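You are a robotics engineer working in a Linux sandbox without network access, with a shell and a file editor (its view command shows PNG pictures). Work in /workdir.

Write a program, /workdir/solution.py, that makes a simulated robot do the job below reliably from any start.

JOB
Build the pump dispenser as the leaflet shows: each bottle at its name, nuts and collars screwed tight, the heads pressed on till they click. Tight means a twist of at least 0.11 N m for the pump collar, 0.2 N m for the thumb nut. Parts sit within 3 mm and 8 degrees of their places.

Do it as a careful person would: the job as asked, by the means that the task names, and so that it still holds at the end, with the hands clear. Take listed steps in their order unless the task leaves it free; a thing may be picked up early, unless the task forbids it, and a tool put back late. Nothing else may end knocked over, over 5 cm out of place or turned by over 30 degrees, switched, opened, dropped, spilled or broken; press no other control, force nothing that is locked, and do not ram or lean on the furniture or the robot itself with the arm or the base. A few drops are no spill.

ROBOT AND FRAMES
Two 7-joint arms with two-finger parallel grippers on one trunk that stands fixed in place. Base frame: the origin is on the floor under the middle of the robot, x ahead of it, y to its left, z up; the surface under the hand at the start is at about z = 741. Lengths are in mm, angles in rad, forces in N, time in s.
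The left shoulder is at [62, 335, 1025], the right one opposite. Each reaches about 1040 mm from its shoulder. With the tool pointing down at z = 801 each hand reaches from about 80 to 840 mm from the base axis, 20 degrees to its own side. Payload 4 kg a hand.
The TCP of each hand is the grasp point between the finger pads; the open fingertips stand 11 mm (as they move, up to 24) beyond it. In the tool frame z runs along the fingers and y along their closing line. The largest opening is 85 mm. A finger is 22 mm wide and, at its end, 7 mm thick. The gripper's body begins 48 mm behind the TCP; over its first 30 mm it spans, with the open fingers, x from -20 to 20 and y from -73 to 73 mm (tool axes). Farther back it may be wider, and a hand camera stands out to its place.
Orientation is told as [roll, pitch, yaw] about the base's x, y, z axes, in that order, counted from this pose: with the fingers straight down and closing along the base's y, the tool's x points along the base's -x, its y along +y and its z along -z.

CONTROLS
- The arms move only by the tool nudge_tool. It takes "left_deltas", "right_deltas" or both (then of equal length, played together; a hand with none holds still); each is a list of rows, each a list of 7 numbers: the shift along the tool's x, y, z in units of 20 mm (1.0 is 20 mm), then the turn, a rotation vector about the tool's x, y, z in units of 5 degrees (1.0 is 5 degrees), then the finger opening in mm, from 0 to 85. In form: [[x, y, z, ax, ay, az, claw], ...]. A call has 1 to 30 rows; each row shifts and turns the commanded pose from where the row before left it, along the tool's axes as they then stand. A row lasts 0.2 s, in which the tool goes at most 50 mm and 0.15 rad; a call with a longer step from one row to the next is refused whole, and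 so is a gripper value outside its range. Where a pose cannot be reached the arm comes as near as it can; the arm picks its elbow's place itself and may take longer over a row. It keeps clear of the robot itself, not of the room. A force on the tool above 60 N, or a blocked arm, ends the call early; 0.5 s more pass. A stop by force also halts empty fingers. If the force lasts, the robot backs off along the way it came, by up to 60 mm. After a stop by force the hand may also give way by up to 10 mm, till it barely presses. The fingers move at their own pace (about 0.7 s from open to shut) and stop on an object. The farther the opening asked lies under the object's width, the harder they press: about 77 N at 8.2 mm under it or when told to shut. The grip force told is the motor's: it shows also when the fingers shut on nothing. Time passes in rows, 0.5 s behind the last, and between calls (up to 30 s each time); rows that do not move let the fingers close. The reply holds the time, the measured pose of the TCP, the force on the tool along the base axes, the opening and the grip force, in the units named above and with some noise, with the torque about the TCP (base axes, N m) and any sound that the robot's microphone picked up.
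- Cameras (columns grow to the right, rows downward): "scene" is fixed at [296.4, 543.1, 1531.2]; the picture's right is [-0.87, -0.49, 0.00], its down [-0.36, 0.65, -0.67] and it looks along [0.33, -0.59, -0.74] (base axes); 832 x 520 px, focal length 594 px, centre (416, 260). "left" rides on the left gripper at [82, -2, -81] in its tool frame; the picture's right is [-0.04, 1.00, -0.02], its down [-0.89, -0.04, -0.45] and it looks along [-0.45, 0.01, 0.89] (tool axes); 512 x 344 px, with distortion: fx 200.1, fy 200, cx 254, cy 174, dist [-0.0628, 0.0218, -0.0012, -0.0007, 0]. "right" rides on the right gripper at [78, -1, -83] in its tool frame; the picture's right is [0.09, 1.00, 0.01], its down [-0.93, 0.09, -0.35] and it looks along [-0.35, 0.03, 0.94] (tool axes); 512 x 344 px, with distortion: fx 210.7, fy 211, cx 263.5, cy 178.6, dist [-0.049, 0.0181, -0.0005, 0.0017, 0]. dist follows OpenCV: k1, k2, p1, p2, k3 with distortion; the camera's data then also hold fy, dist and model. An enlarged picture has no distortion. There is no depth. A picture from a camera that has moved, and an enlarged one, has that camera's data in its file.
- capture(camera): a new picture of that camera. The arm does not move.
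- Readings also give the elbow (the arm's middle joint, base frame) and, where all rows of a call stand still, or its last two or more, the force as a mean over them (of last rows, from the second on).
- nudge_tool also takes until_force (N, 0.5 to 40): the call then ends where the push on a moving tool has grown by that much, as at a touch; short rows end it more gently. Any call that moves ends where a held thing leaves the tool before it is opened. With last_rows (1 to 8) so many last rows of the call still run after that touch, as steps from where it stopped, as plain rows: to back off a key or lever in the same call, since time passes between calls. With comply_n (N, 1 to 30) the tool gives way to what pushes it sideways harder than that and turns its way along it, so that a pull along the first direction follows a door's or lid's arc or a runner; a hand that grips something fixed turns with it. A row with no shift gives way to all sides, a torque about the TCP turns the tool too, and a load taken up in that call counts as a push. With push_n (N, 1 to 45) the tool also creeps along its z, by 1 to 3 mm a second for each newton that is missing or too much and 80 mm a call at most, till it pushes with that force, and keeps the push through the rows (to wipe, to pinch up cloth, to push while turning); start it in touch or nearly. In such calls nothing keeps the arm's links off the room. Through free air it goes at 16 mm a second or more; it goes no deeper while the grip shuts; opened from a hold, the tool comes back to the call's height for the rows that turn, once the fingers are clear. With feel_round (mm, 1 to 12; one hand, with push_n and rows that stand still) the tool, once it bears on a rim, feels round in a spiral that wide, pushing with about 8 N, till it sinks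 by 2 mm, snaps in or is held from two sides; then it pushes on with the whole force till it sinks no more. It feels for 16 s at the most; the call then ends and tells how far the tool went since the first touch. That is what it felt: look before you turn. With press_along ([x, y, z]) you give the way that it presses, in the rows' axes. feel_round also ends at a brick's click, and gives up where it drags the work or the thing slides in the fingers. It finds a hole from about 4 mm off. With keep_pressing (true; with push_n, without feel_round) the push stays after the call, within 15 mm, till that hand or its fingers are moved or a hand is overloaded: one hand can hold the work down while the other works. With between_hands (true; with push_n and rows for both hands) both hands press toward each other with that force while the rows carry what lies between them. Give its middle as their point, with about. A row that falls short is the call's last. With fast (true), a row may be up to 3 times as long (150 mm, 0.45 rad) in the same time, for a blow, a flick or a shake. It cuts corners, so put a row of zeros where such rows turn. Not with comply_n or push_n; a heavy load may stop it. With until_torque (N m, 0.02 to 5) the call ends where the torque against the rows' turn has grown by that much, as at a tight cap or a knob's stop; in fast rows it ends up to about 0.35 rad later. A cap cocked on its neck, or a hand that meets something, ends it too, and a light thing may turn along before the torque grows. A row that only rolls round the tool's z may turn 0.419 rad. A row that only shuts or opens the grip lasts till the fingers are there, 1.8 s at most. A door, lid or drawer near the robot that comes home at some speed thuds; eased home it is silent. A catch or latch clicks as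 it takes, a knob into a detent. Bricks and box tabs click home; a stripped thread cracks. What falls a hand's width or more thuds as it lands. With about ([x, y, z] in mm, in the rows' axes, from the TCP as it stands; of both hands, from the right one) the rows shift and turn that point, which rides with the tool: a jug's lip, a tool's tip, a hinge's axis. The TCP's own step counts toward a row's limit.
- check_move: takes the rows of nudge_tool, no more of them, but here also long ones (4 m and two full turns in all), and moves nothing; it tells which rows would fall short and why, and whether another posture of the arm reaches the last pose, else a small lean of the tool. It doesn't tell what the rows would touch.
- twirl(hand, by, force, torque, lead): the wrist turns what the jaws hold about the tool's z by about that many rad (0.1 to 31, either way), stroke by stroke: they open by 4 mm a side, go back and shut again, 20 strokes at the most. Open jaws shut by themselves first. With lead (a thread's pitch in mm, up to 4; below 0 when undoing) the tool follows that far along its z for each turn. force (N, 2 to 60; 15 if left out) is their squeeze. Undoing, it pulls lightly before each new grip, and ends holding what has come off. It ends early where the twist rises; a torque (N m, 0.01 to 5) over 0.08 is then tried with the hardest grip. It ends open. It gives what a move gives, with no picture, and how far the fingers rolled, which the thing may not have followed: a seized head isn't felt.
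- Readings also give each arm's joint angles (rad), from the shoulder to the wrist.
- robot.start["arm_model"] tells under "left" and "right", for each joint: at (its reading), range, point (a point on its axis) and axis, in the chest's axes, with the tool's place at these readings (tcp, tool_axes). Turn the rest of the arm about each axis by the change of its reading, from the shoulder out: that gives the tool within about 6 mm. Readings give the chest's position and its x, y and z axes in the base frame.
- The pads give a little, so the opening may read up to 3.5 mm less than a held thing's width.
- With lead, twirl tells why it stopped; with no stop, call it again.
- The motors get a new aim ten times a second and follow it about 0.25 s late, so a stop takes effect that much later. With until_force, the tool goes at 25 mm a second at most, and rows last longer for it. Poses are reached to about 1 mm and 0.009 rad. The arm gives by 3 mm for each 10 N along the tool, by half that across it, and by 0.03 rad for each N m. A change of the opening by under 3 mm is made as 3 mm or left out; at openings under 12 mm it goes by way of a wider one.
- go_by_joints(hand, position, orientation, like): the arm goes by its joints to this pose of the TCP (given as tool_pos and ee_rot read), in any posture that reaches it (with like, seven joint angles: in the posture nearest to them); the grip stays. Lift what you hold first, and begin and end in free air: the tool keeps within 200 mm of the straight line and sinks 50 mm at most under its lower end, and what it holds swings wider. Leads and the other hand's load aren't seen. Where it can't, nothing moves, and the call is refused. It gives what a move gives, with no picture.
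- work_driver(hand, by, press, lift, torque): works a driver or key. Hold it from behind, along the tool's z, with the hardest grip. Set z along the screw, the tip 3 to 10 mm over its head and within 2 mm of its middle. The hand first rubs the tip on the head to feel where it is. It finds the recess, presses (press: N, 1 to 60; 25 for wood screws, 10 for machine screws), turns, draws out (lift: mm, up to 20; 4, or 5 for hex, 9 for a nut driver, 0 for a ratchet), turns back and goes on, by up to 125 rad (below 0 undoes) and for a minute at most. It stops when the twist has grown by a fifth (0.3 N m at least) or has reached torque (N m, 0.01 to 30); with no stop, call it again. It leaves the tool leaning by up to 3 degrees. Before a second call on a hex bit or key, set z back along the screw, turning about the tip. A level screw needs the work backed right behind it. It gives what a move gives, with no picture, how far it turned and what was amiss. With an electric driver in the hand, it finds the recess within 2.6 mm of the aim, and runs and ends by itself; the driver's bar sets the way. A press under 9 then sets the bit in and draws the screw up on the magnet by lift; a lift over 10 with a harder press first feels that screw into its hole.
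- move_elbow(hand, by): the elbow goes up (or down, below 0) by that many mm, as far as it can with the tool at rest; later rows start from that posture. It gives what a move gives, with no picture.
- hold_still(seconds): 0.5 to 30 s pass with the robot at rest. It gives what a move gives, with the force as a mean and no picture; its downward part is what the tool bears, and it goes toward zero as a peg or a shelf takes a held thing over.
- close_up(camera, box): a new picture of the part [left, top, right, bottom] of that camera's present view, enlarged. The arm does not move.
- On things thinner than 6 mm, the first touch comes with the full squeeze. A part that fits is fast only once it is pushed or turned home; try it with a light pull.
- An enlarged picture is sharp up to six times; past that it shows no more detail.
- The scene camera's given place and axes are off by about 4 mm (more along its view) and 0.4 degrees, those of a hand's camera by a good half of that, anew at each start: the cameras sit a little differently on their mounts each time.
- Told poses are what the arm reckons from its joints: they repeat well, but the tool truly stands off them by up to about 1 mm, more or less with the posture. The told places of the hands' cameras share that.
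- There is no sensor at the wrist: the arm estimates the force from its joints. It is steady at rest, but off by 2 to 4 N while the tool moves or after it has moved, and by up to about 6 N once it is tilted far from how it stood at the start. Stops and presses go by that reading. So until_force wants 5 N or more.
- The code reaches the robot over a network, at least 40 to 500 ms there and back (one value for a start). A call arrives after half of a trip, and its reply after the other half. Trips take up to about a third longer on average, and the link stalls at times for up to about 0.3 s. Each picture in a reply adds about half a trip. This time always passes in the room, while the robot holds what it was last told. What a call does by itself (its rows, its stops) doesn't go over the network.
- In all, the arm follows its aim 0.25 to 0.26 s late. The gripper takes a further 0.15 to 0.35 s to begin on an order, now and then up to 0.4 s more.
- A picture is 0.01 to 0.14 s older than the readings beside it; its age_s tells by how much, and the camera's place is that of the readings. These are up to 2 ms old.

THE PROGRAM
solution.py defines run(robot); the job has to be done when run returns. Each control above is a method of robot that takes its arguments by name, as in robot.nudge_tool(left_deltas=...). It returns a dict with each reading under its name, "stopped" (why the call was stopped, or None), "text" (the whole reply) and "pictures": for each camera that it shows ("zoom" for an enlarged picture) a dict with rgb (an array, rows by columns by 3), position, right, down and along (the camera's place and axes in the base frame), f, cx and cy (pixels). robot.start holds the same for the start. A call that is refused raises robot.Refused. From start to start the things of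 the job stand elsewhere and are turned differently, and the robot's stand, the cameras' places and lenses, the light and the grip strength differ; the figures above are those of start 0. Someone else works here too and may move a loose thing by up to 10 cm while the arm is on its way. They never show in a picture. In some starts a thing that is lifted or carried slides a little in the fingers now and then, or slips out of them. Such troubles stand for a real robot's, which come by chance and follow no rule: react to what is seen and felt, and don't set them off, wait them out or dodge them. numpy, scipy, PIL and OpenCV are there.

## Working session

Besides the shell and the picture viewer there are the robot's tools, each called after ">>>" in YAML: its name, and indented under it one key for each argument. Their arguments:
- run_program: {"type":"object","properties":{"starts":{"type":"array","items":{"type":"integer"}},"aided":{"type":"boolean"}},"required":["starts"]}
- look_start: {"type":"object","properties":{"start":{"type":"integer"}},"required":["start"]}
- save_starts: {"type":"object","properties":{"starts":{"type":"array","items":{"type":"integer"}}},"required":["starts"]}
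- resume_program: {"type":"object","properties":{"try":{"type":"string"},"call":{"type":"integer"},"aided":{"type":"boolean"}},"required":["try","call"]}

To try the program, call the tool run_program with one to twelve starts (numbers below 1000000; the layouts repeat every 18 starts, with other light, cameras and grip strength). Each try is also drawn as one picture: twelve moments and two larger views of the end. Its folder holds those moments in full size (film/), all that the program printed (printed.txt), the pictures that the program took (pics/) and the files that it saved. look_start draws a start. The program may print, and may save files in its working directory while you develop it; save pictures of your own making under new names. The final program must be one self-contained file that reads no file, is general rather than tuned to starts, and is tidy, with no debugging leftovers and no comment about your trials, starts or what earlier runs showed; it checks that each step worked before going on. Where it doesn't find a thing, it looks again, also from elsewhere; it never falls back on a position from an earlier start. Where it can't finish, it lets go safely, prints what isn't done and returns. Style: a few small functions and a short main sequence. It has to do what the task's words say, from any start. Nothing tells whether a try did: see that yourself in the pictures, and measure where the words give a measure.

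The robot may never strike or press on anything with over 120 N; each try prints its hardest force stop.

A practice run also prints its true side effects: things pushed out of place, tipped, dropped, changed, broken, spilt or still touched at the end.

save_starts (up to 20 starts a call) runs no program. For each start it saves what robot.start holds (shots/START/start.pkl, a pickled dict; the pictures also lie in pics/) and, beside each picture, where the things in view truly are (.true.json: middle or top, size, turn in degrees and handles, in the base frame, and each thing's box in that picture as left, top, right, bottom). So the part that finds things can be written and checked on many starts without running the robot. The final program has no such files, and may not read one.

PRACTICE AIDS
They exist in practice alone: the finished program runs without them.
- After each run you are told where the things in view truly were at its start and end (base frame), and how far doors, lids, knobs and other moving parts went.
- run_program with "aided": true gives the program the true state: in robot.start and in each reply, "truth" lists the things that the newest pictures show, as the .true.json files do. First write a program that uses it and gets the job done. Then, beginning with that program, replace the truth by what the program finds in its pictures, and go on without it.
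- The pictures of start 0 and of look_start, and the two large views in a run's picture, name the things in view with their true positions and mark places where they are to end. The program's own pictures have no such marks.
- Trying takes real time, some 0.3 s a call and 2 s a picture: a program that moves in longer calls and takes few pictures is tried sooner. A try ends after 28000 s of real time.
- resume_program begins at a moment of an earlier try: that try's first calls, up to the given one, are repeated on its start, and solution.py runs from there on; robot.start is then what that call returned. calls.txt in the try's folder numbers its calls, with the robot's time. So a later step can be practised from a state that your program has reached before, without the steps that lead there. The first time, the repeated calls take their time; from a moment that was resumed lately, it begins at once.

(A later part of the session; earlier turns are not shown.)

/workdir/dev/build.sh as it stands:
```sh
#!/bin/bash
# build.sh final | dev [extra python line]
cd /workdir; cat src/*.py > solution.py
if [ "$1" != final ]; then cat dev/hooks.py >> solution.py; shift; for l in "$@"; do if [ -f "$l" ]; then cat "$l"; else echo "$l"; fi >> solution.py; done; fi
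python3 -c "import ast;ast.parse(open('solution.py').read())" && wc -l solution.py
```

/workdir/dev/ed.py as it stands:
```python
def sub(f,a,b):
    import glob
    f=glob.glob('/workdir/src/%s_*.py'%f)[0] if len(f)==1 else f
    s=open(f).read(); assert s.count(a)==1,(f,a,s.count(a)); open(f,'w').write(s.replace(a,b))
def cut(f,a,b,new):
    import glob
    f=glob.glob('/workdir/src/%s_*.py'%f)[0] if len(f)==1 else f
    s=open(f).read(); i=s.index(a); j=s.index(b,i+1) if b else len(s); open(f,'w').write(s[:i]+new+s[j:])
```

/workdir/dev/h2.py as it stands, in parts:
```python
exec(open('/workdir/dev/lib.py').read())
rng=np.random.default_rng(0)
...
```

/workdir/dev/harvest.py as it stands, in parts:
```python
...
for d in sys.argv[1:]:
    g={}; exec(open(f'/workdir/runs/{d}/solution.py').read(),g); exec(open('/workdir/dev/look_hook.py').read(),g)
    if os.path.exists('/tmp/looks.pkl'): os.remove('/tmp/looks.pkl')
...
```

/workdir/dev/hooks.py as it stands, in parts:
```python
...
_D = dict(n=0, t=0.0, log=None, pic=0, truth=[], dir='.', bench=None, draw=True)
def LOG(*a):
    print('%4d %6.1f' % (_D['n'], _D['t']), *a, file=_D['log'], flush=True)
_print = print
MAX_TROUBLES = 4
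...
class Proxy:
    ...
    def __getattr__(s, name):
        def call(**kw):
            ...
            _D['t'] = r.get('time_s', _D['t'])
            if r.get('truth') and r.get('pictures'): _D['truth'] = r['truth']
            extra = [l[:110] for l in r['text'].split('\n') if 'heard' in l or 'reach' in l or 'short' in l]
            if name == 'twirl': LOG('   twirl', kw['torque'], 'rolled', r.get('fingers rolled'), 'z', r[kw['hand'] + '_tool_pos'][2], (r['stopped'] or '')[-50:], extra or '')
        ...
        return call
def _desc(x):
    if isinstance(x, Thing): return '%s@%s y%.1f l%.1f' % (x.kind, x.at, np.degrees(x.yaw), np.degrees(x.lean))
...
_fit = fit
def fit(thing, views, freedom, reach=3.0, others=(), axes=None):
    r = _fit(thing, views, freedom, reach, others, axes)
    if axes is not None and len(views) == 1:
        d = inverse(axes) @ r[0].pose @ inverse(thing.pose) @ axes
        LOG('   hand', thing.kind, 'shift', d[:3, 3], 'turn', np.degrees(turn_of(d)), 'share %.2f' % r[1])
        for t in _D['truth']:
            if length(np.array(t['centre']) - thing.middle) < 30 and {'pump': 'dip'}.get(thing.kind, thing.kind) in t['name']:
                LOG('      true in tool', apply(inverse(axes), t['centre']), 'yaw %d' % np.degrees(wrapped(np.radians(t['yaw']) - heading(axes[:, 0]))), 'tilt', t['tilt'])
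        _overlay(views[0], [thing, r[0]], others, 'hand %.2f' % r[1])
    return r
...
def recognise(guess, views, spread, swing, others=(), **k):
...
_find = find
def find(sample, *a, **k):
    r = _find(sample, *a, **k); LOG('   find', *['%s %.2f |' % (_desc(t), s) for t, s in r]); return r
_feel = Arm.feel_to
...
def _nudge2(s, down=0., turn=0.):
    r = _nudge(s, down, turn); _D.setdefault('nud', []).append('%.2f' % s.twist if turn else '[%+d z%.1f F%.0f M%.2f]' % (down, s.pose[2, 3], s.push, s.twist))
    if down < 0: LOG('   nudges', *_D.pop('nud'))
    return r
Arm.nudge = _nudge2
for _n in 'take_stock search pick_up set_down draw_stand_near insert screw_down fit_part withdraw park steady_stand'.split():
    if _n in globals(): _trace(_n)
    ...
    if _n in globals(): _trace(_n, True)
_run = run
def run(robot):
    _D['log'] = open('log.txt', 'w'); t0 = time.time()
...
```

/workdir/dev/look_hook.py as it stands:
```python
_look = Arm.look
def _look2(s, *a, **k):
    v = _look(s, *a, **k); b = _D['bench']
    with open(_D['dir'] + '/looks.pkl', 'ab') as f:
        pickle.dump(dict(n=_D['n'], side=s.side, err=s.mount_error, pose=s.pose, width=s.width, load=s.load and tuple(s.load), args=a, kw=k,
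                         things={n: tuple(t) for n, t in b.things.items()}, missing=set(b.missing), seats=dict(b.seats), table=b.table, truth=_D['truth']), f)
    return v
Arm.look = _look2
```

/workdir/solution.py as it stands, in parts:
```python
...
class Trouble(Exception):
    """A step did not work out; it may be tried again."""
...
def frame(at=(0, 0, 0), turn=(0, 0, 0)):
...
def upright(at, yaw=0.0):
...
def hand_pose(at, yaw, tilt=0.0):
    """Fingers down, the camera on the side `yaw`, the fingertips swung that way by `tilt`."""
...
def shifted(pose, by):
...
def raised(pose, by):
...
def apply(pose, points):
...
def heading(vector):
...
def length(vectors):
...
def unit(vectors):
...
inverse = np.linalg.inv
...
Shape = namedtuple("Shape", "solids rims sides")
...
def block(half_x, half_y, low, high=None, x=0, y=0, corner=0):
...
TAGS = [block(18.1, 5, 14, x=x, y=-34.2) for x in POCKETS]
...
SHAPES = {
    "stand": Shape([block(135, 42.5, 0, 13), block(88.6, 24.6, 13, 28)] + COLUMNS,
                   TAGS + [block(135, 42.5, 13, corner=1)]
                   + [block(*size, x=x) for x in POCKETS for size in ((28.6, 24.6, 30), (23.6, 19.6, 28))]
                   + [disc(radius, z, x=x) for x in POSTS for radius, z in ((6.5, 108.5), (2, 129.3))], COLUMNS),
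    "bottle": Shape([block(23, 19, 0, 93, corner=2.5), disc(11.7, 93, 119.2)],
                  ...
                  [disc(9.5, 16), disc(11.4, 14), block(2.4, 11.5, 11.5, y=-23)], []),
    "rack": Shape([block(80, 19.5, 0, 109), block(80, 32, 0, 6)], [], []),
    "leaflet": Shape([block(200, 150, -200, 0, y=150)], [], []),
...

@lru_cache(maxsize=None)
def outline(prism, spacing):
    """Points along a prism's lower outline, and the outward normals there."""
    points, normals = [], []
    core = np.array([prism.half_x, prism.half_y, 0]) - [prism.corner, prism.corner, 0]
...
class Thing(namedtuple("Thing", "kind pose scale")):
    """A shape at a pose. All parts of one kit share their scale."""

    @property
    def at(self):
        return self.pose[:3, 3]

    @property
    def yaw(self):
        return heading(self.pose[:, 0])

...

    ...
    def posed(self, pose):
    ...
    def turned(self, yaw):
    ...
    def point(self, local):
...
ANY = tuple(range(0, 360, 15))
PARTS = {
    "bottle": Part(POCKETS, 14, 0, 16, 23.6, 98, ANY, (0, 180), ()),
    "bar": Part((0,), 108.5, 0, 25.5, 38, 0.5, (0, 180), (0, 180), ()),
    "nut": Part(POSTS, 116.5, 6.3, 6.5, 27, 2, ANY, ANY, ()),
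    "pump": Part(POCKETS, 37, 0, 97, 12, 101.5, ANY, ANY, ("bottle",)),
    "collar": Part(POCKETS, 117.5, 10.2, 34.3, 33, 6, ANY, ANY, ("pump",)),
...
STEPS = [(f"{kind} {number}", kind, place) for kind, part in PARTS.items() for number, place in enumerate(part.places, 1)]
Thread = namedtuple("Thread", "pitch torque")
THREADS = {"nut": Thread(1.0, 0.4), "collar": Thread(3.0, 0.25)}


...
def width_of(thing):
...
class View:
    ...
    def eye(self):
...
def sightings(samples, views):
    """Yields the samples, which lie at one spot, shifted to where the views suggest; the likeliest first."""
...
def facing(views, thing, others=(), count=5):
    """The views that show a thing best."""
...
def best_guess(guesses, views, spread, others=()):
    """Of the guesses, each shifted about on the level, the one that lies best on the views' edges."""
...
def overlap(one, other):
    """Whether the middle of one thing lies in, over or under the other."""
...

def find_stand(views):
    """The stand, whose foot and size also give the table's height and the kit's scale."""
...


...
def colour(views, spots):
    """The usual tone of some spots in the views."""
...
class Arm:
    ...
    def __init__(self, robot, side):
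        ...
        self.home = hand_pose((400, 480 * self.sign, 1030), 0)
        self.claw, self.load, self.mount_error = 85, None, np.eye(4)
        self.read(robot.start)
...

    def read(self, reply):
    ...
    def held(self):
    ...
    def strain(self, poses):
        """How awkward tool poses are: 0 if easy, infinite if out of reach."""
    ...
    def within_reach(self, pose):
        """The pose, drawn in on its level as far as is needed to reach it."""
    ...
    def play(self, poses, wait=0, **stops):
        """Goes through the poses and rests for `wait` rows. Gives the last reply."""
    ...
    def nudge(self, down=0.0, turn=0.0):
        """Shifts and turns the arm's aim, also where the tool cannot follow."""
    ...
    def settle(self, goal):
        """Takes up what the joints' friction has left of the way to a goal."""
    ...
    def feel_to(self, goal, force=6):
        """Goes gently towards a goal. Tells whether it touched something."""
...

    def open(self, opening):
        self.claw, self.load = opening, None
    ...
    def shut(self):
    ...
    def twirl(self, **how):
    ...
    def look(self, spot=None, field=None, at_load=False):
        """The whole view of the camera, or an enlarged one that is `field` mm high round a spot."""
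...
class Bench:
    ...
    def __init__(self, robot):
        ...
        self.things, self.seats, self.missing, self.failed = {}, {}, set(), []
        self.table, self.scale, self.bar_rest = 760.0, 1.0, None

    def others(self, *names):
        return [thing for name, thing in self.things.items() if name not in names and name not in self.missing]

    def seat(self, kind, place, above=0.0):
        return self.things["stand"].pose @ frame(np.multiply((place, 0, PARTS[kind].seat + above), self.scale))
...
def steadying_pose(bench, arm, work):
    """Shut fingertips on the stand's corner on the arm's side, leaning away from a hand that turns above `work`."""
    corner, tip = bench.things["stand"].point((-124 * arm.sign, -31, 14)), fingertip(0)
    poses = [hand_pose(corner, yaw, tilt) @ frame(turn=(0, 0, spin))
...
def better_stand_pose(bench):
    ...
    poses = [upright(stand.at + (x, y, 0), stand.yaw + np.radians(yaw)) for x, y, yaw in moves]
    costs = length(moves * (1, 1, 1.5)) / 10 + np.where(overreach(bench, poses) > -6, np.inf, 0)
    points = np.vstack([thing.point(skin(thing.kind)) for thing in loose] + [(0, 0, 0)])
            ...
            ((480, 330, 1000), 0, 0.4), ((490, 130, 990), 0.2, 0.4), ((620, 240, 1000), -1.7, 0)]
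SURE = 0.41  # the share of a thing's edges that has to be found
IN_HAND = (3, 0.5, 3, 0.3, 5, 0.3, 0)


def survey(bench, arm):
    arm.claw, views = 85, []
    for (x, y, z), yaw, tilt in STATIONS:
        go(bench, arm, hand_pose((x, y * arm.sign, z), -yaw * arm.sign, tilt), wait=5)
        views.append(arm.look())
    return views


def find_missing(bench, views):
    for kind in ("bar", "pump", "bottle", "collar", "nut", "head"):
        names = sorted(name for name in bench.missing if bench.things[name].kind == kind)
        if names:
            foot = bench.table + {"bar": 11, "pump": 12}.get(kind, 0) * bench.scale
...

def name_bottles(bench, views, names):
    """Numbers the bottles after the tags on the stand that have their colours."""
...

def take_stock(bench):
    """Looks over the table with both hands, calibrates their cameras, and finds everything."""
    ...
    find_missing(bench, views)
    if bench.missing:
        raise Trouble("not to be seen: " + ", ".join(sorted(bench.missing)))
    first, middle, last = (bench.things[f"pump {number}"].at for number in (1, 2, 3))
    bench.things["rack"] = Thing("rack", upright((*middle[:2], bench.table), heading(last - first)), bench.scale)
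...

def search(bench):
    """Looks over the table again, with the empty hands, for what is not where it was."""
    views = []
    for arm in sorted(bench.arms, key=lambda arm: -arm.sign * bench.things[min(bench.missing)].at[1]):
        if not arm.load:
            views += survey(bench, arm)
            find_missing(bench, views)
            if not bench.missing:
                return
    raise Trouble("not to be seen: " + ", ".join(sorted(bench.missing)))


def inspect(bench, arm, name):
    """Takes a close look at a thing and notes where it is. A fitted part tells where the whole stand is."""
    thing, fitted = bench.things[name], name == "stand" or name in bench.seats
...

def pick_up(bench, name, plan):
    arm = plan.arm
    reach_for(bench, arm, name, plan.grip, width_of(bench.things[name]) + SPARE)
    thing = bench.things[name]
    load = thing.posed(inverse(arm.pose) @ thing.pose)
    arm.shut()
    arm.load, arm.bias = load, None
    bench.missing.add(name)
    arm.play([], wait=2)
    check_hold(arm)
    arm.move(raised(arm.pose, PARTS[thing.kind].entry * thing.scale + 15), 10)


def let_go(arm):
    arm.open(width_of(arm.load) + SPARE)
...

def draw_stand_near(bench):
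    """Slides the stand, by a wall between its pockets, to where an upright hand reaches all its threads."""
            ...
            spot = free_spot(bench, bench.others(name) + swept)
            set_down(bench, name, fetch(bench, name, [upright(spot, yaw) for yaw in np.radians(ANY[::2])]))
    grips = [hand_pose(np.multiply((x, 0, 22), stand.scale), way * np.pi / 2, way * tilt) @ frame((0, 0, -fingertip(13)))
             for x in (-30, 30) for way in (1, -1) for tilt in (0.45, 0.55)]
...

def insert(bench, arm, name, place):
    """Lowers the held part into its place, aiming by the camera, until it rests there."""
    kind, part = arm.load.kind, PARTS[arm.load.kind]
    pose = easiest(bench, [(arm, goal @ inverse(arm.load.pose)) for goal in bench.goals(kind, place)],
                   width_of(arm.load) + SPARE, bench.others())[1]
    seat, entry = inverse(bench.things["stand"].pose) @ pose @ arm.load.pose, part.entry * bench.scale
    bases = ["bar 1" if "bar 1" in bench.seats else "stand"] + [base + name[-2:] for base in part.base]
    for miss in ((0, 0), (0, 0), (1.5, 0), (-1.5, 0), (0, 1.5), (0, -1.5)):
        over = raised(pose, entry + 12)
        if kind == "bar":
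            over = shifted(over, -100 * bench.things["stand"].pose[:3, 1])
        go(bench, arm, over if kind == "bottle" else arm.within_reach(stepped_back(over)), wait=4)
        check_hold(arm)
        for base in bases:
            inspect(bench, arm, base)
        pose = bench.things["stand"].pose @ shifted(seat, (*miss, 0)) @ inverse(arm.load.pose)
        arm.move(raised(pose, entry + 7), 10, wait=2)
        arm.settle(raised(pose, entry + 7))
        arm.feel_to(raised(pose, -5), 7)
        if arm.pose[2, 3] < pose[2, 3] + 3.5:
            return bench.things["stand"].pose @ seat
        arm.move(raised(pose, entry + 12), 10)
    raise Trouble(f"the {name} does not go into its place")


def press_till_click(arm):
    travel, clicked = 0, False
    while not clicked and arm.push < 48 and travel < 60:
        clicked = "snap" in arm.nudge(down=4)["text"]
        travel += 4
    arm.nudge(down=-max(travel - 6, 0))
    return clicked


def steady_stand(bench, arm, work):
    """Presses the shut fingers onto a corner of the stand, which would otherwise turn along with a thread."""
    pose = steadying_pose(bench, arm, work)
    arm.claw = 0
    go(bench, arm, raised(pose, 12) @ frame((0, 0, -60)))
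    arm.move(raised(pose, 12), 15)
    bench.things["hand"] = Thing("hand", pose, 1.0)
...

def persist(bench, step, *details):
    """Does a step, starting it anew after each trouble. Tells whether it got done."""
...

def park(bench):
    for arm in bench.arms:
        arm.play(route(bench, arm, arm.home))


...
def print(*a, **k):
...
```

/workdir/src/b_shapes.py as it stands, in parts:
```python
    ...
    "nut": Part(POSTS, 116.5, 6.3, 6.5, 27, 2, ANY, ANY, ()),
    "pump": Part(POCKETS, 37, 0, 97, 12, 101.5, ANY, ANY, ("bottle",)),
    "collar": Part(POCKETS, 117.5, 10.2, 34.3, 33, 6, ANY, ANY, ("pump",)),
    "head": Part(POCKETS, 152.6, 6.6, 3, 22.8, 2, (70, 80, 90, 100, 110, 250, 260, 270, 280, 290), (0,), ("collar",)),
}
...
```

```bash
cd /workdir && python3 - <<'E'
import sys; sys.path.insert(0,'/workdir/dev')
from ed import *
sub('b','''    "rack": Shape(''','''    "rack": Shape(''')
sub('b','''

@lru_cache(maxsize=None)
def outline(''','''SHAPES["pump top"] = Shape(SHAPES["pump"].solids, SHAPES["pump"].rims[:3], SHAPES["pump"].sides[:2])


@lru_cache(maxsize=None)
def outline(''')
sub('b','''Thread = namedtuple("Thread", "pitch torque")
THREADS = {"nut": Thread(1.0, 0.4), "collar": Thread(3.0, 0.25)}
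''','''PITCHES = {"nut": 1.0, "collar": 3.0}
TIGHT = 0.48  # N m as read, which leaves room for the reading's error over what both threads need
''')
sub('f','''    def open(self, opening):''','''    def feel_round(self):
        """Feels round on a rim for the hole, and goes down into it."""
        self.play([], wait=2, push_n=10, feel_round=4, press_along=(-self.pose[2, :3]).tolist())

    def bear_down(self, force):
        """Presses harder step by step, up to a force or a click. Tells whether it clicked."""
        for _ in range(15):
            if "snap" in self.nudge(down=4)["text"]:
                return True
            if self.push > force:
                break
        return False

    def ease_off(self):
        for _ in range(15):
            if self.push > 8:
                self.nudge(down=-max(self.push / 4, 3))

    def open(self, opening):''')
sub('g','''point((-124 * arm.sign, -31, 14))''','''point((-124 * arm.sign, -27, 14))''')
sub('g','''overreach(bench, poses) > -6''','''overreach(bench, poses) > -10''')
sub('g','''    def seat(self''','''    @property
    def anchor(self):
        """The name of what shows best where the stand is."""
        return "bar 1" if "bar 1" in self.seats else "stand"

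    def seat(self''')
sub('h','''SURE = 0.41  # the share of a thing's edges that has to be found
IN_HAND = (3, 0.5, 3, 0.3, 5, 0.3, 0)
''','''LIKELY, SURE = 0.3, 0.42  # the share of a thing's edges that has to be found from afar, and from close by
''')
cut('h','def find_missing','def name_bottles','''def rests(bench, kind):
    """Samples of the ways in which a part may rest."""
    foot = bench.table + {"bar": 11, "pump": 12}.get(kind, 0) * bench.scale
    return [Thing("pump top" if kind == "pump" else kind, upright((0, 0, foot)), bench.scale)]


def find_loose(bench, views):
    """Finds the missing loose parts. Where two are seen at one spot, the one that fits better counts."""
    wanted = {kind: [name for name, its_kind, _ in STEPS if its_kind == kind and name in bench.missing - set(bench.seats)]
              for kind in ("bar", "pump", "bottle", "nut", "collar", "head")}
    seen, chosen = [], []
    for kind in filter(wanted.get, wanted):
        for sample in rests(bench, kind):
            taken = bench.others("rack" if kind == "pump" else None)
            taken += [thing for other, thing, share in seen if share > 0.48 and other != kind]
            seen += [(kind, *pair) for pair in find(sample, views, len(wanted[kind]), taken)]
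    for kind, thing, share in sorted(seen, key=lambda entry: -entry[2]):
        if (share > LIKELY and sum(other == kind for other, _ in chosen) < len(wanted[kind])
                and not any(overlap(thing, other) for _, other in chosen)):
            chosen.append((kind, thing._replace(kind=kind)))
    for kind, names in wanted.items():
        things = sorted((thing for other, thing in chosen if other == kind), key=lambda thing: -thing.at[1])
        if kind == "bottle" and len(names) > 1:
            names = bottle_names(bench, views, things, names)
        bench.things.update(zip(names, things))
        bench.missing -= set(names[:len(things)])


def find_fitted(bench, views):
    """Finds the stand anew, and sees whether the missing fitted parts are on it."""
    old = bench.things[bench.anchor]
    for seen, share in find(old, views, 1, bench.others("stand", *bench.seats))[:1]:
        if share > LIKELY:
            seen = seen.turned(np.pi * (np.cos(seen.yaw - old.yaw) < 0))
            bench.move_stand(seen.pose @ inverse(old.pose) @ bench.things["stand"].pose)
            bench.missing -= {"stand", bench.anchor}
            for name in bench.missing & set(bench.seats):
                thing, others = bench.things[name], bench.others(name)
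                if recognise(thing, facing(views, thing), 2, 4, others)[1] > LIKELY:
                    bench.missing.remove(name)
                else:
                    del bench.seats[name]


''')
cut('h','def name_bottles','def take_stock','''def bottle_names(bench, views, bottles, names):
    """Of the names, for each bottle the one whose tag on the stand has its colour."""
    tags = {f"bottle {number}": outline(tag._replace(half_x=16.5, half_y=3.5), 2.0)[0] for number, tag in enumerate(TAGS, 1)}
    tags = {name: colour(views, bench.things["stand"].point(spots)) for name, spots in tags.items()}
    tones = [colour(facing(views, bottle), bottle.point(outline(block(18, 15, 93), 2.0)[0])) for bottle in bottles]
    return min(itertools.permutations(names, len(bottles)),
               key=lambda order: sum(length(unit(tags[name]) - unit(tone)) for name, tone in zip(order, tones)))


''')
sub('h','''    find_missing(bench, views)
    if bench.missing:
        raise Trouble("not to be seen: " + ", ".join(sorted(bench.missing)))
    first''','''    find_loose(bench, views)
    if bench.missing:
        raise Trouble("not to be seen: " + ", ".join(sorted(bench.missing)))
    first''')
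sub('h','''            find_missing(bench, views)
''','''            if bench.missing & {"stand", *bench.seats}:
                find_fitted(bench, views)
            find_loose(bench, views)
''')
cut('h','def survey','def rests','''def survey(bench, arm):
    """Pictures of one half of the table, each time from somewhat other places."""
    arm.claw, views = 85, []
    drift = np.multiply((30, 40, 0), np.sin(arm.surveys * np.array([-2, 1, 0])))
    for (x, y, z), yaw, tilt in STATIONS:
        go(bench, arm, arm.within_reach(hand_pose((x, y * arm.sign, z) + drift, -yaw * arm.sign, tilt)), wait=5)
        views.append(arm.look())
    arm.surveys += 1
    return views


''')
sub('f','''        self.claw, self.load, self.mount_error = 85, None, np.eye(4)''','''        self.claw, self.load, self.mount_error, self.surveys = 85, None, np.eye(4), 0''')
cut('h','def inspect',None,'''def glance(bench, arm, name):
    """Takes a close look at a thing and notes where it is, if it is seen. A fitted part tells where the stand is."""
    thing, fitted = bench.things[name], name == "stand" or name in bench.seats
    view = arm.look(thing.face, thing.span + 35)
    seen, share = recognise(thing, [view], 8, 10, bench.others(name), level=fitted)
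    if share > SURE and fitted:
        move = seen.pose @ inverse(thing.pose) if name == bench.anchor else frame(seen.at - thing.at)
        bench.move_stand(move @ bench.things["stand"].pose)
    elif share > SURE:
        bench.things[name] = seen
    return share > SURE


def inspect(bench, arm, name):
    if not glance(bench, arm, name):
        bench.missing.add(name)
        raise Trouble(f"the {name} is not where it was")
    return bench.things[name]


def check_hold(arm):
    """Looks at the load and notes how it lies between the fingers, where it may have slid and swung."""
    view = arm.look(arm.held.face, arm.held.span + 45, at_load=True)
    pads = arm.pose @ frame((0, 0, 10))
    swung = [arm.held.posed(pads @ frame(turn=(0, swing, 0)) @ inverse(pads) @ arm.held.pose)
             for swing in np.radians(np.arange(-12, 13, 1.5))]
    guess = best_guess(swung, np.mgrid[-8:9, 0:1, -8:9].reshape(3, -1).T @ pads[:3, :3].T, [view])
    kept, kept_share = fit(arm.held, [view], (0.5, 0.5, 0.5, 0.3, 0.5, 0.3, 0), 1.2, axes=pads)
    slid, slid_share = fit(guess, [view], (4, 0.5, 4, 0.3, 4, 0.3, 0), 1.5, axes=pads)
    if max(kept_share, slid_share) > SURE:
        arm.load = arm.load.posed(inverse(arm.pose) @ (slid if slid_share > kept_share + 0.12 else kept).pose)


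''')
cut('e','def find(','def find_stand','''def find(sample, views, count, taken):
    """What may be one of `count` things that rest as the sample does, away from those `taken`; the best fit first."""
    full = {"head": 360, "bar": 180, "stand": 360}.get(sample.kind, 1) if abs(sample.pose[2, 2]) > 0.9 else 360
    step = 400 / sample.span
    guesses = (guess for guess in sightings([sample.turned(yaw) for yaw in np.radians(np.arange(0, full, step))], views)
               if not any(overlap(guess, thing) for thing in taken) and len(facing(views, guess, taken)) > 1)
    swing = {"head": 180, "bottle": 90}.get(sample.kind, 4) if abs(sample.pose[2, 2]) > 0.9 else 8
    return sorted((recognise(guess, facing(views, guess, taken), 2, swing, taken)
                   for guess in itertools.islice(guesses, 2 * count + 3)), key=lambda pair: -pair[1])


''')
cut('i','def pick_up','def let_go','''def pick_up(bench, name, plan):
    arm = plan.arm
    reach_for(bench, arm, name, plan.grip, width_of(bench.things[name]) + SPARE)
    thing = bench.things[name]
    load = thing.posed(inverse(arm.pose) @ thing.pose)
    arm.shut()
    arm.load, bench.in_hand = load, name
    arm.play([], wait=1)
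    arm.move(raised(arm.pose, PARTS[thing.kind].entry * thing.scale + 15), 10)


''')
cut('i','def let_go','def draw_stand_near','''def let_go(bench, arm):
    bench.in_hand = None
    arm.open(width_of(arm.load) + SPARE)
    arm.move(arm.within_reach(raised(arm.pose, 35)), 10)


def set_down(bench, arm, goal):
    go(bench, arm, raised(goal @ inverse(arm.load.pose), PARTS[arm.load.kind].entry * bench.scale + 15), wait=3)
    check_hold(arm)
    arm.feel_to(raised(goal @ inverse(arm.load.pose), -3))
    bench.things[bench.in_hand] = arm.load.posed(goal)
    let_go(bench, arm)


def fetch(bench, name, goals):
    """Picks a thing up so that it can be taken to one of the goals. Gives the plan for that."""
    for _ in range(4):
        plan, direct = plan_for(bench, name, goals)
        pick_up(bench, name, plan)
        if direct:
            return plan
        set_down(bench, plan.arm, plan.goal)
    raise Trouble(f"the {name} cannot be turned the right way")


def put_back(bench):
    for arm in bench.arms:
        if arm.load:
            set_down(bench, arm, bench.things[bench.in_hand].pose)


''')
sub('i','''    if bench.missing:
        search(bench)
    if overreach''','''    put_back(bench)
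    search(bench)
    if overreach''')
sub('i','''            set_down(bench, name, fetch(bench, name, [upright(spot, yaw) for yaw in np.radians(ANY[::2])]))
''','''            plan = fetch(bench, name, [upright(spot, yaw) for yaw in np.radians(ANY[::2])])
            set_down(bench, plan.arm, plan.goal)
''')
sub('g','''if name not in names and name not in self.missing]''','''if name not in (*names, *self.missing, self.in_hand)]''')
sub('g','''self.table, self.scale, self.bar_rest = 760.0, 1.0, None''','''self.table, self.scale, self.bar_rest, self.in_hand = 760.0, 1.0, None, None''')
cut('h','def search','def glance','''def search(bench):
    """Looks over the table again, with the empty hands, for what is not where it was."""
    views = []
    for arm in sorted(bench.arms, key=lambda arm: -arm.sign * sum(bench.things[name].at[1] for name in bench.missing)):
        if bench.missing and not arm.load:
            views += survey(bench, arm)
            if bench.missing & {"stand", *bench.seats}:
                find_fitted(bench, views)
            find_loose(bench, views)
    if bench.missing:
        raise Trouble("not to be seen: " + ", ".join(sorted(bench.missing)))


''')
cut('i','def insert','def persist','''def insert(bench, arm, name, place):
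    """Lowers the held part into its place, aiming by the camera, until it rests there. A head is pressed home."""
    kind, part = arm.load.kind, PARTS[arm.load.kind]
    pose = easiest(bench, [(arm, goal @ inverse(arm.load.pose)) for goal in bench.goals(kind, place)],
                   width_of(arm.load) + SPARE, bench.others())[1]
    seat, entry = inverse(bench.things["stand"].pose) @ pose @ arm.load.pose, part.entry * bench.scale
    for miss in ((0, 0, 0), (0, 0, 0), (1.5, 0, 0), (-1.5, 0, 0), (0, 1.5, 0), (0, -1.5, 0)):
        over = raised(pose, entry + 12)
        if kind == "bar":
            over = shifted(over, -100 * bench.things["stand"].pose[:3, 1])
        go(bench, arm, over if kind == "bottle" else arm.within_reach(stepped_back(over)), wait=4)
        check_hold(arm)
        inspect(bench, arm, bench.anchor)
        if part.base:
            glance(bench, arm, name.replace(kind, part.base))
        pose = bench.things["stand"].pose @ seat @ inverse(arm.load.pose)
        pose = shifted(pose, apply(upright((0, 0, 0), heading(pose[:, 0])), miss))
        arm.move(raised(pose, entry + 7), 10, wait=2)
        arm.settle(raised(pose, entry + 7))
        arm.feel_to(raised(pose, -5), 8)
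        if arm.pose[2, 3] > pose[2, 3] + 3.5:
            arm.feel_round()
        home = arm.pose[2, 3] < pose[2, 3] + 3.5 and (kind != "head" or arm.bear_down(48))
        arm.ease_off()
        if home:
            return bench.things["stand"].pose @ raised(seat, -part.stroke * bench.scale * (kind == "head"))
        arm.move(raised(pose, entry + 12), 10)
    raise Trouble(f"the {name} does not go into its place")


def steady_stand(bench, arm, work):
    """Presses the shut fingers onto a corner of the stand, which would otherwise turn along with a thread."""
    pose = steadying_pose(bench, arm, work)
    arm.claw = 0
    go(bench, arm, raised(pose, 12) @ frame((0, 0, -60)))
    arm.move(raised(pose, 12), 15)
    bench.things["hand"] = Thing("hand", pose, 1.0)
    if not arm.feel_to(raised(pose, -30), 10) or abs(arm.pose[2, 3] - pose[2, 3]) > 8:
        raise Trouble("the hand found no hold on the stand")
    arm.bear_down(20)


def release_stand(bench):
    hand = bench.things.pop("hand", None)
    if hand:
        arm = min(bench.arms, key=lambda arm: length(arm.pose[:3, 3] - hand.at))
        arm.ease_off()
        arm.move(raised(arm.pose, 15), 8)
        arm.move(arm.pose @ frame((0, 0, -60)), 15)


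def tighten(arm):
    """Grips a thread and turns it on by small steps. Tells whether its twist rose and stayed high."""
    opening, run = arm.claw, 0
    arm.shut()
    for _ in range(30):
        arm.nudge(turn=np.radians(1 if run else 3))
        run = run + 1 if arm.twist > TIGHT else 0
        if run == 3:
            break
    arm.open(opening)
    return run == 3


def screw_down(bench, name, place):
    """Spins a nut or collar down its thread and tightens it, while the other hand steadies the stand."""
    thing, seat = bench.things[name], PARTS[bench.things[name].kind].seat * bench.scale
    lead, opening, poses = PITCHES[thing.kind] * thing.scale, width_of(thing) + SPARE, screwing_poses(thing)
    arm, helper = sorted(bench.arms, key=lambda arm: arm.strain(poses).min() + 9 * (arm.sign * place > 0))
    grip = inverse(thing.pose) @ easiest(bench, [(arm, pose) for pose in poses], opening, bench.others(name))[1]
    steady_stand(bench, helper, thing)
    reach_for(bench, arm, name, grip, opening)
    for _ in range(7):
        reply = arm.twirl(by=31, force=15, torque=0.08, lead=lead)
        sunk = min(reply["fingers rolled"] / (2 * np.pi) * lead, bench.seats[name][2, 3] - seat)
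        bench.fitted(name, thing.posed(raised(bench.things[name].pose, -sunk)))
        arm.move(bench.things[name].pose @ grip, wait=1)
        if reply["stopped"] and tighten(arm):
            break
    else:
        raise Trouble(f"the {name} does not get tight")
    arm.move(arm.within_reach(raised(arm.pose, 35)), 10)
    go(bench, arm, lookout(bench, arm, bench.things[name].pose @ grip, 50))
    release_stand(bench)
    inspect(bench, arm, bench.anchor)
    if inspect(bench, arm, name).at[2] > bench.table + seat + 0.5 * PARTS[thing.kind].stroke:
        raise Trouble(f"the {name} is tight before it is down")


def fit_part(bench, name, kind, place):
    search(bench)
    if name not in bench.seats:
        arm = next((arm for arm in bench.arms if arm.load), None) or fetch(bench, name, bench.goals(kind, place)).arm
        pose = insert(bench, arm, name, place)
        bench.fitted(name, arm.load.posed(pose))
        let_go(bench, arm)
        if kind not in PITCHES:
            go(bench, arm, lookout(bench, arm, arm.pose, 10), wait=4)
            inspect(bench, arm, name)
    if kind in PITCHES:
        screw_down(bench, name, place)


def withdraw(bench):
    """Lifts the hands clear of the work. One that has lost its load opens first."""
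    release_stand(bench)
    for arm in bench.arms:
        if arm.load and not arm.grips:
            bench.missing.add(bench.in_hand)
            let_go(bench, arm)
        elif arm.pose[2, 3] < bench.table + 220:
            arm.move(arm.within_reach(raised(arm.pose, 40 + (PARTS[arm.load.kind].entry if arm.load else 0))), 10)


''')
sub('i','''def park(bench):
''','''def park(bench):
    withdraw(bench)
    put_back(bench)
''')
# hooks
sub('dev/hooks.py','''            if r.get('truth') and r.get('pictures'): _D['truth'] = r['truth']
''','''            if r.get('truth') and r.get('pictures'): _D['truth'] = r['truth']; _jumps(r['truth'])
            if 'feel_round' in kw: LOG('   round', [l for l in r['text'].split('\\n') if 'touch' in l or 'fe' in l[:30]])
''')
sub('dev/hooks.py','''def _desc(x):''','''def _jumps(T):
    known = _D.setdefault('known', []); b = _D['bench']
    hands = [a.held.middle for a in b.arms if a.load] if b else []
    for t in T:
        c = np.array(t['centre'])
        if any(length(c - h) < 25 for h in hands): continue
        if not any(k['name'] == t['name'] and length(c - k['centre']) < 12 and abs(k['tilt'] - t['tilt']) < 10 for k in known):
            known.append(t)
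            if sum(k['name'] == t['name'] for k in known) > {'dip': 3, 'pum': 3, 'thu': 2}.get(t['name'][:3], 1) and not (b and any(length(x.middle - c) < 16 and abs(np.degrees(x.lean) - t['tilt']) < 10 for x in b.things.values())):
                LOG('TRUTH', t['name'], t['centre'], 'yaw', t['yaw'], 'tilt', t['tilt'])
def _desc(x):''')
sub('dev/hooks.py','''    if down < 0: LOG('   nudges', *_D.pop('nud'))
''','')
sub('dev/hooks.py','''def LOG(*a):
''','''def LOG(*a):
    if 'nud' in _D: LOG('   nudges', *_D.pop('nud'))
''')
sub('dev/hooks.py',''''[%+d z%.1f F%.0f M%.2f]' % (down, s.pose[2, 3], s.push, s.twist)''',''''[%+d z%.1f F%.0f%s]' % (down, s.pose[2, 3], s.push, ' SNAP' * ('snap' in r['text']))''')
sub('dev/hooks.py','''for t, s in r]); return r''','''for t, s in r[:a[1] + 1]]); return r''')
sub('dev/hooks.py',''''take_stock search pick_up''',''''take_stock survey pick_up''')
sub('dev/hooks.py','''        for t in _D['truth']:
''','''        for t in _D['truth'] if freedom[0] > 1 else []:
''')
sub('dev/hooks.py',''''hand %.2f' % r[1])''',''''%s %.2f' % ('slid' if freedom[0] > 1 else 'hand', r[1]))''')
sub('dev/hooks.py','''    r = _fit(thing, views, freedom, reach, others, axes)
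    if axes is not None and len(views) == 1:
''','''    r = _fit(thing, views, freedom, reach, others, axes)
    if axes is not None and len(views) == 1:
        if freedom[0] > 1: thing = _D['held']
        _D['held'] = thing
''')
sub('dev/hooks.py','''_run = run
''',open('/workdir/dev/look_hook.py').read()+'''_run = run
''')
E
grep -n "THREADS\|bias" src/*.py; dev/build.sh dev; python3 -m pyflakes solution.py 2>/dev/null | head
```

```text
1511 solution.py
```

```bash
cd /workdir && sed -i 's/, ()),$/, None),/; s/("bottle",))/"bottle")/; s/("pump",))/"pump")/; s/("collar",))/"collar")/' src/b_shapes.py && grep -n -A7 '^PARTS' src/b_shapes.py && dev/build.sh dev && cat > dev/rp.py <<'E'
import sys
exec(open('/workdir/solution.py').read())
t0=time.time(); bench=replay(sys.argv[1],int(sys.argv[2]),sys.stdout,True); print('cpu',time.time()-t0)
E
python3 dev/rp.py 027_start2 40; python3 dev/rp.py 028_start1 56
```

```text
192:PARTS = {
193-    "bottle": Part(POCKETS, 14, 0, 16, 23.6, 98, ANY, (0, 180), None),
194-    "bar": Part((0,), 108.5, 0, 25.5, 38, 0.5, (0, 180), (0, 180), None),
195-    "nut": Part(POSTS, 116.5, 6.3, 6.5, 27, 2, ANY, ANY, None),
196-    "pump": Part(POCKETS, 37, 0, 97, 12, 101.5, ANY, ANY, "bottle"),
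197-    "collar": Part(POCKETS, 117.5, 10.2, 34.3, 33, 6, ANY, ANY, "pump"),
198-    "head": Part(POCKETS, 152.6, 6.6, 3, 22.8, 2, (70, 80, 90, 100, 110, 250, 260, 270, 280, 290), (0,), "collar"),
199-}
1511 solution.py
   0    0.0 TAKE_STOCK
   0    0.0 SURVEY left
  19   39.1 SURVEY right
  38   79.2    find bar@[571.6 135.4 747. ] y39.5 l5.5 0.88 | bar@[522.2  94.6 744.3] y39.6 l5.4 0.70 |
  38   79.2    find pump top@[ 725.9 -436.2  750.9] y-0.1 l0.0 0.54 | pump top@[ 712.9 -386.7  750.9] y-0.4 l0.0 0.50 | pump top@[ 700.2 -337.2  750.9] y-0.6 l0.0 0.48 | pump top@[766.5 176.1 750.9] y-0.2 l0.0 0.24 |
  38   79.2    find bottle@[754.5 307.8 738.1] y87.2 l0.0 0.77 | bottle@[769.3 175.3 738.1] y-83.6 l0.0 0.66 | bottle@[750.8 106.2 738.1] y-88.5 l0.0 0.60 | bottle@[ 699.7 -336.1  738.1] y-27.5 l0.0 0.21 |
  38   79.2    find nut@[719.1 166.7 738.1] y0.0 l0.0 0.83 | nut@[ 539.  -334.7  738.1] y0.0 l0.0 0.76 | nut@[ 640.5 -474.1  738.1] y0.0 l0.0 0.35 |
  38   79.2    find collar@[ 553.5 -206.7  738.1] y0.0 l0.0 0.62 | collar@[ 619.5 -336.7  738.1] y0.0 l0.0 0.60 | collar@[ 643.7 -476.6  738.1] y0.0 l0.0 0.41 | collar@[ 469.8 -367.9  738.1] y0.0 l0.0 0.32 |
  38   79.2    find head@[ 468.5 -368.9  738.1] y-120.7 l0.0 0.52 | head@[ 574.4 -277.6  738.1] y-113.0 l0.0 0.52 | head@[694.8 101.8 738.1] y-54.0 l0.0 0.45 | head@[ 650.7 -481.8  738.1] y16.1 l0.0 0.31 |
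  38   79.2 DRAW_STAND_NEAR
tape: upto
cpu 43.392873764038086
   0    0.0 TAKE_STOCK
   0    0.0 SURVEY left
  19   36.7 SURVEY right
  38   74.1    find bar@[545.6 163.5 753. ] y29.3 l3.6 0.61 | bar@[496.1 135.1 748.5] y29.7 l4.3 0.41 |
  38   74.1    find pump top@[ 756.6 -383.8  755.3] y0.4 l0.0 0.59 | pump top@[ 769.2 -341.1  755.3] y-0.5 l0.0 0.54 | pump top@[ 781.5 -298.2  755.3] y-0.9 l0.0 0.50 | pump top@[644.6 352.4 755.3] y-1.0 l0.0 0.21 |
  38   74.1    find bottle@[644.6 352.3 744.2] y84.7 l0.0 0.68 | bottle@[748.2 266.5 744.2] y-84.9 l0.0 0.66 | bottle@[824.9 160.  744.2] y69.0 l0.0 0.53 | bottle@[ 726.1 -389.8  744.2] y51.3 l0.0 0.17 |
  38   74.1    find nut@[684.6 139.8 744.2] y0.0 l0.0 0.87 | nut@[ 665.  -395.9  744.2] y0.0 l0.0 0.73 | nut@[ 685.5 -227.9  744.2] y0.0 l0.0 0.35 |
  38   74.1    find collar@[ 612.2 -197.4  744.2] y0.0 l0.0 0.73 | collar@[ 629.3 -305.   744.2] y0.0 l0.0 0.70 | collar@[ 685.4 -231.8  744.2] y0.0 l0.0 0.66 | collar@[722.  171.4 744.2] y0.0 l0.0 0.30 |
  38   74.1    find head@[ 571.6 -418.7  744.2] y-61.6 l0.0 0.52 | head@[721.7 172.4 744.2] y-107.0 l0.0 0.47 | head@[ 483.2 -215.   744.2] y-126.3 l0.0 0.46 | head@[494.5  57.4 744.2] y139.4 l0.0 0.25 |
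  38   74.1 DRAW_STAND_NEAR
  41  113.1    see stand@[717.8 -43.4 744.2] y-66.2 l0.0 moved [ 0.2 -0.4  0. ] 0.1 share 0.86
  43  117.3    feel False off [ 0.2 -0.9  0.7] push -0.2
  46  121.3    shut 11.5 at [697.5 -22.  786.2] roll -1.3
  53  131.3    see stand@[688.5 -42.2 744.2] y-69.3 l0.0 moved [-0.  -0.1 -0. ] 0.1 share 0.82
  53  131.3 FIT_PART bottle 1 bottle -60
  53  131.3 PICK_UP bottle 1 left side-105 tilt20
  55  135.4    see bottle@[824.9 160.2 744.2] y69.1 l0.0 moved [-0.1  0.1  0. ] 0.0 share 0.98
tape: upto
cpu 44.669633865356445
```

>>> run_program:
  starts: [1,4]
  aided: true

```text
start 1: the program ran to its end; ended at 1867 s after 763 calls; force stops 0; side effects: pd head1 is still touched; picture: runs/029_start1/film.png
truly, at the start (base frame, mm): dispenser stand middle [718.0, -43.0, 805.0], turned -66.0 degrees; shampoo refill bottle middle [825.0, 160.0, 800.0], turned -111.0 degrees; dip tube pump middle [781.0, -298.0, 814.0], turned -130.0 degrees; conditioner refill bottle middle [645.0, 352.0, 800.0], turned -95.0 degrees; dip tube pump middle [769.0, -341.0, 814.0], turned -50.0 degrees; body wash refill bottle middle [748.0, 266.0, 800.0], turned -84.0 degrees; dip tube pump middle [756.0, -384.0, 814.0], turned 11.0 degrees; locking bar middle [545.0, 163.0, 757.0], turned -151.0 degrees; pump collar middle [685.0, -232.0, 755.0], turned -75.0 degrees; pump head middle [474.0, -209.0, 752.0], turned -126.0 degrees; pump collar middle [629.0, -305.0, 755.0], turned -91.0 degrees; pump head middle [711.0, 175.0, 752.0], turned -108.0 degrees; pump collar middle [612.0, -198.0, 755.0], turned -100.0 degrees; pump head middle [562.0, -424.0, 752.0], turned -63.0 degrees; thumb nut middle [665.0, -396.0, 751.0],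 turned -45.0 degrees; thumb nut middle [685.0, 140.0, 751.0], turned -87.0 degrees
truly, at the end (base frame, mm): dispenser stand middle [678.0, -45.0, 805.0], turned -72.0 degrees; shampoo refill bottle middle [661.0, 8.0, 813.0], turned -72.0 degrees; dip tube pump middle [660.0, 8.0, 836.0], turned -24.0 degrees; conditioner refill bottle middle [678.0, -45.0, 813.0], turned -73.0 degrees; dip tube pump middle [679.0, -45.0, 836.0], turned -34.0 degrees; body wash refill bottle middle [696.0, -98.0, 813.0], turned -73.0 degrees; dip tube pump middle [695.0, -99.0, 836.0], turned 29.0 degrees; locking bar middle [678.0, -46.0, 850.0], turned 108.0 degrees; pump collar middle [678.0, -45.0, 864.0], turned 68.0 degrees; pump head middle [474.0, -209.0, 752.0], turned -126.0 degrees; pump collar middle [696.0, -98.0, 864.0], turned 56.0 degrees; pump head middle [628.0, 50.0, 905.0], turned -72.0 degrees; pump collar middle [661.0, 8.0, 864.0], turned 54.0 degrees; pump head middle [562.0, -424.0, 752.0], turned -63.0 degrees; thumb nut middle [711.0, -147.0, 860.0], turned 179.0 degrees; thumb nut middle [645.0, 57.0, 860.0], turned 83.0 degrees
Trouble: the nut is no longer held
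Trouble: the head 1 does not go into its place
Trouble: the bar 1 is not where it was
Trouble: the head 1 does not go into its place
cut: too many troubles

start 4: the program ran to its end; ended at 1818 s after 587 calls; force stops 0; side effects: none; picture: runs/029_start4/film.png
truly, at the start (base frame, mm): dispenser stand middle [697.0, -41.0, 814.0], turned -85.0 degrees; shampoo refill bottle middle [686.0, 323.0, 809.0], turned 118.0 degrees; dip tube pump middle [751.0, -325.0, 825.0], turned -35.0 degrees; conditioner refill bottle middle [767.0, 141.0, 809.0], turned 90.0 degrees; dip tube pump middle [760.0, -375.0, 825.0], turned 76.0 degrees; body wash refill bottle middle [750.0, 220.0, 809.0], turned -89.0 degrees; dip tube pump middle [769.0, -425.0, 825.0], turned 157.0 degrees; locking bar middle [473.0, 74.0, 763.0], turned -137.0 degrees; pump collar middle [598.0, 81.0, 757.0], turned -127.0 degrees; pump head middle [603.0, -242.0, 754.0], turned -91.0 degrees; pump collar middle [623.0, -341.0, 757.0], turned -102.0 degrees; pump head middle [484.0, -204.0, 754.0], turned -113.0 degrees; pump collar middle [618.0, -419.0, 757.0], turned -131.0 degrees; pump head middle [505.0, -382.0, 754.0], turned -94.0 degrees; thumb nut middle [581.0, -157.0, 753.0], turned -98.0 degrees; thumb nut middle [715.0, 144.0, 753.0], turned -128.0 degrees
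truly, at the end (base frame, mm): dispenser stand middle [676.0, -32.0, 814.0], turned -96.0 degrees; shampoo refill bottle middle [683.0, 31.0, 824.0], turned 84.0 degrees; dip tube pump middle [683.0, 30.0, 850.0], turned -12.0 degrees; conditioner refill bottle middle [676.0, -32.0, 824.0], turned 84.0 degrees; dip tube pump middle [677.0, -31.0, 850.0], turned 106.0 degrees; body wash refill bottle middle [670.0, -96.0, 824.0], turned -97.0 degrees; dip tube pump middle [671.0, -95.0, 850.0], turned -162.0 degrees; locking bar middle [676.0, -31.0, 866.0], turned -96.0 degrees; pump collar middle [683.0, 31.0, 882.0], turned -78.0 degrees; pump head middle [664.0, -29.0, 917.0], turned -95.0 degrees; pump collar middle [676.0, -32.0, 882.0], turned -10.0 degrees; pump head middle [670.0, 31.0, 916.0], turned -95.0 degrees; pump collar middle [670.0, -96.0, 882.0], turned -23.0 degrees; pump head middle [658.0, -94.0, 916.0], turned -96.0 degrees; thumb nut middle [664.0, -155.0, 877.0], turned 73.0 degrees; thumb nut middle [689.0, 91.0, 877.0], turned -105.0 degrees
Trouble: the nut is no longer held
Trouble: stopped in row 3 (right hand): the arm was blocked; the commanded pose is now the measured one
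The dispenser is built.
```

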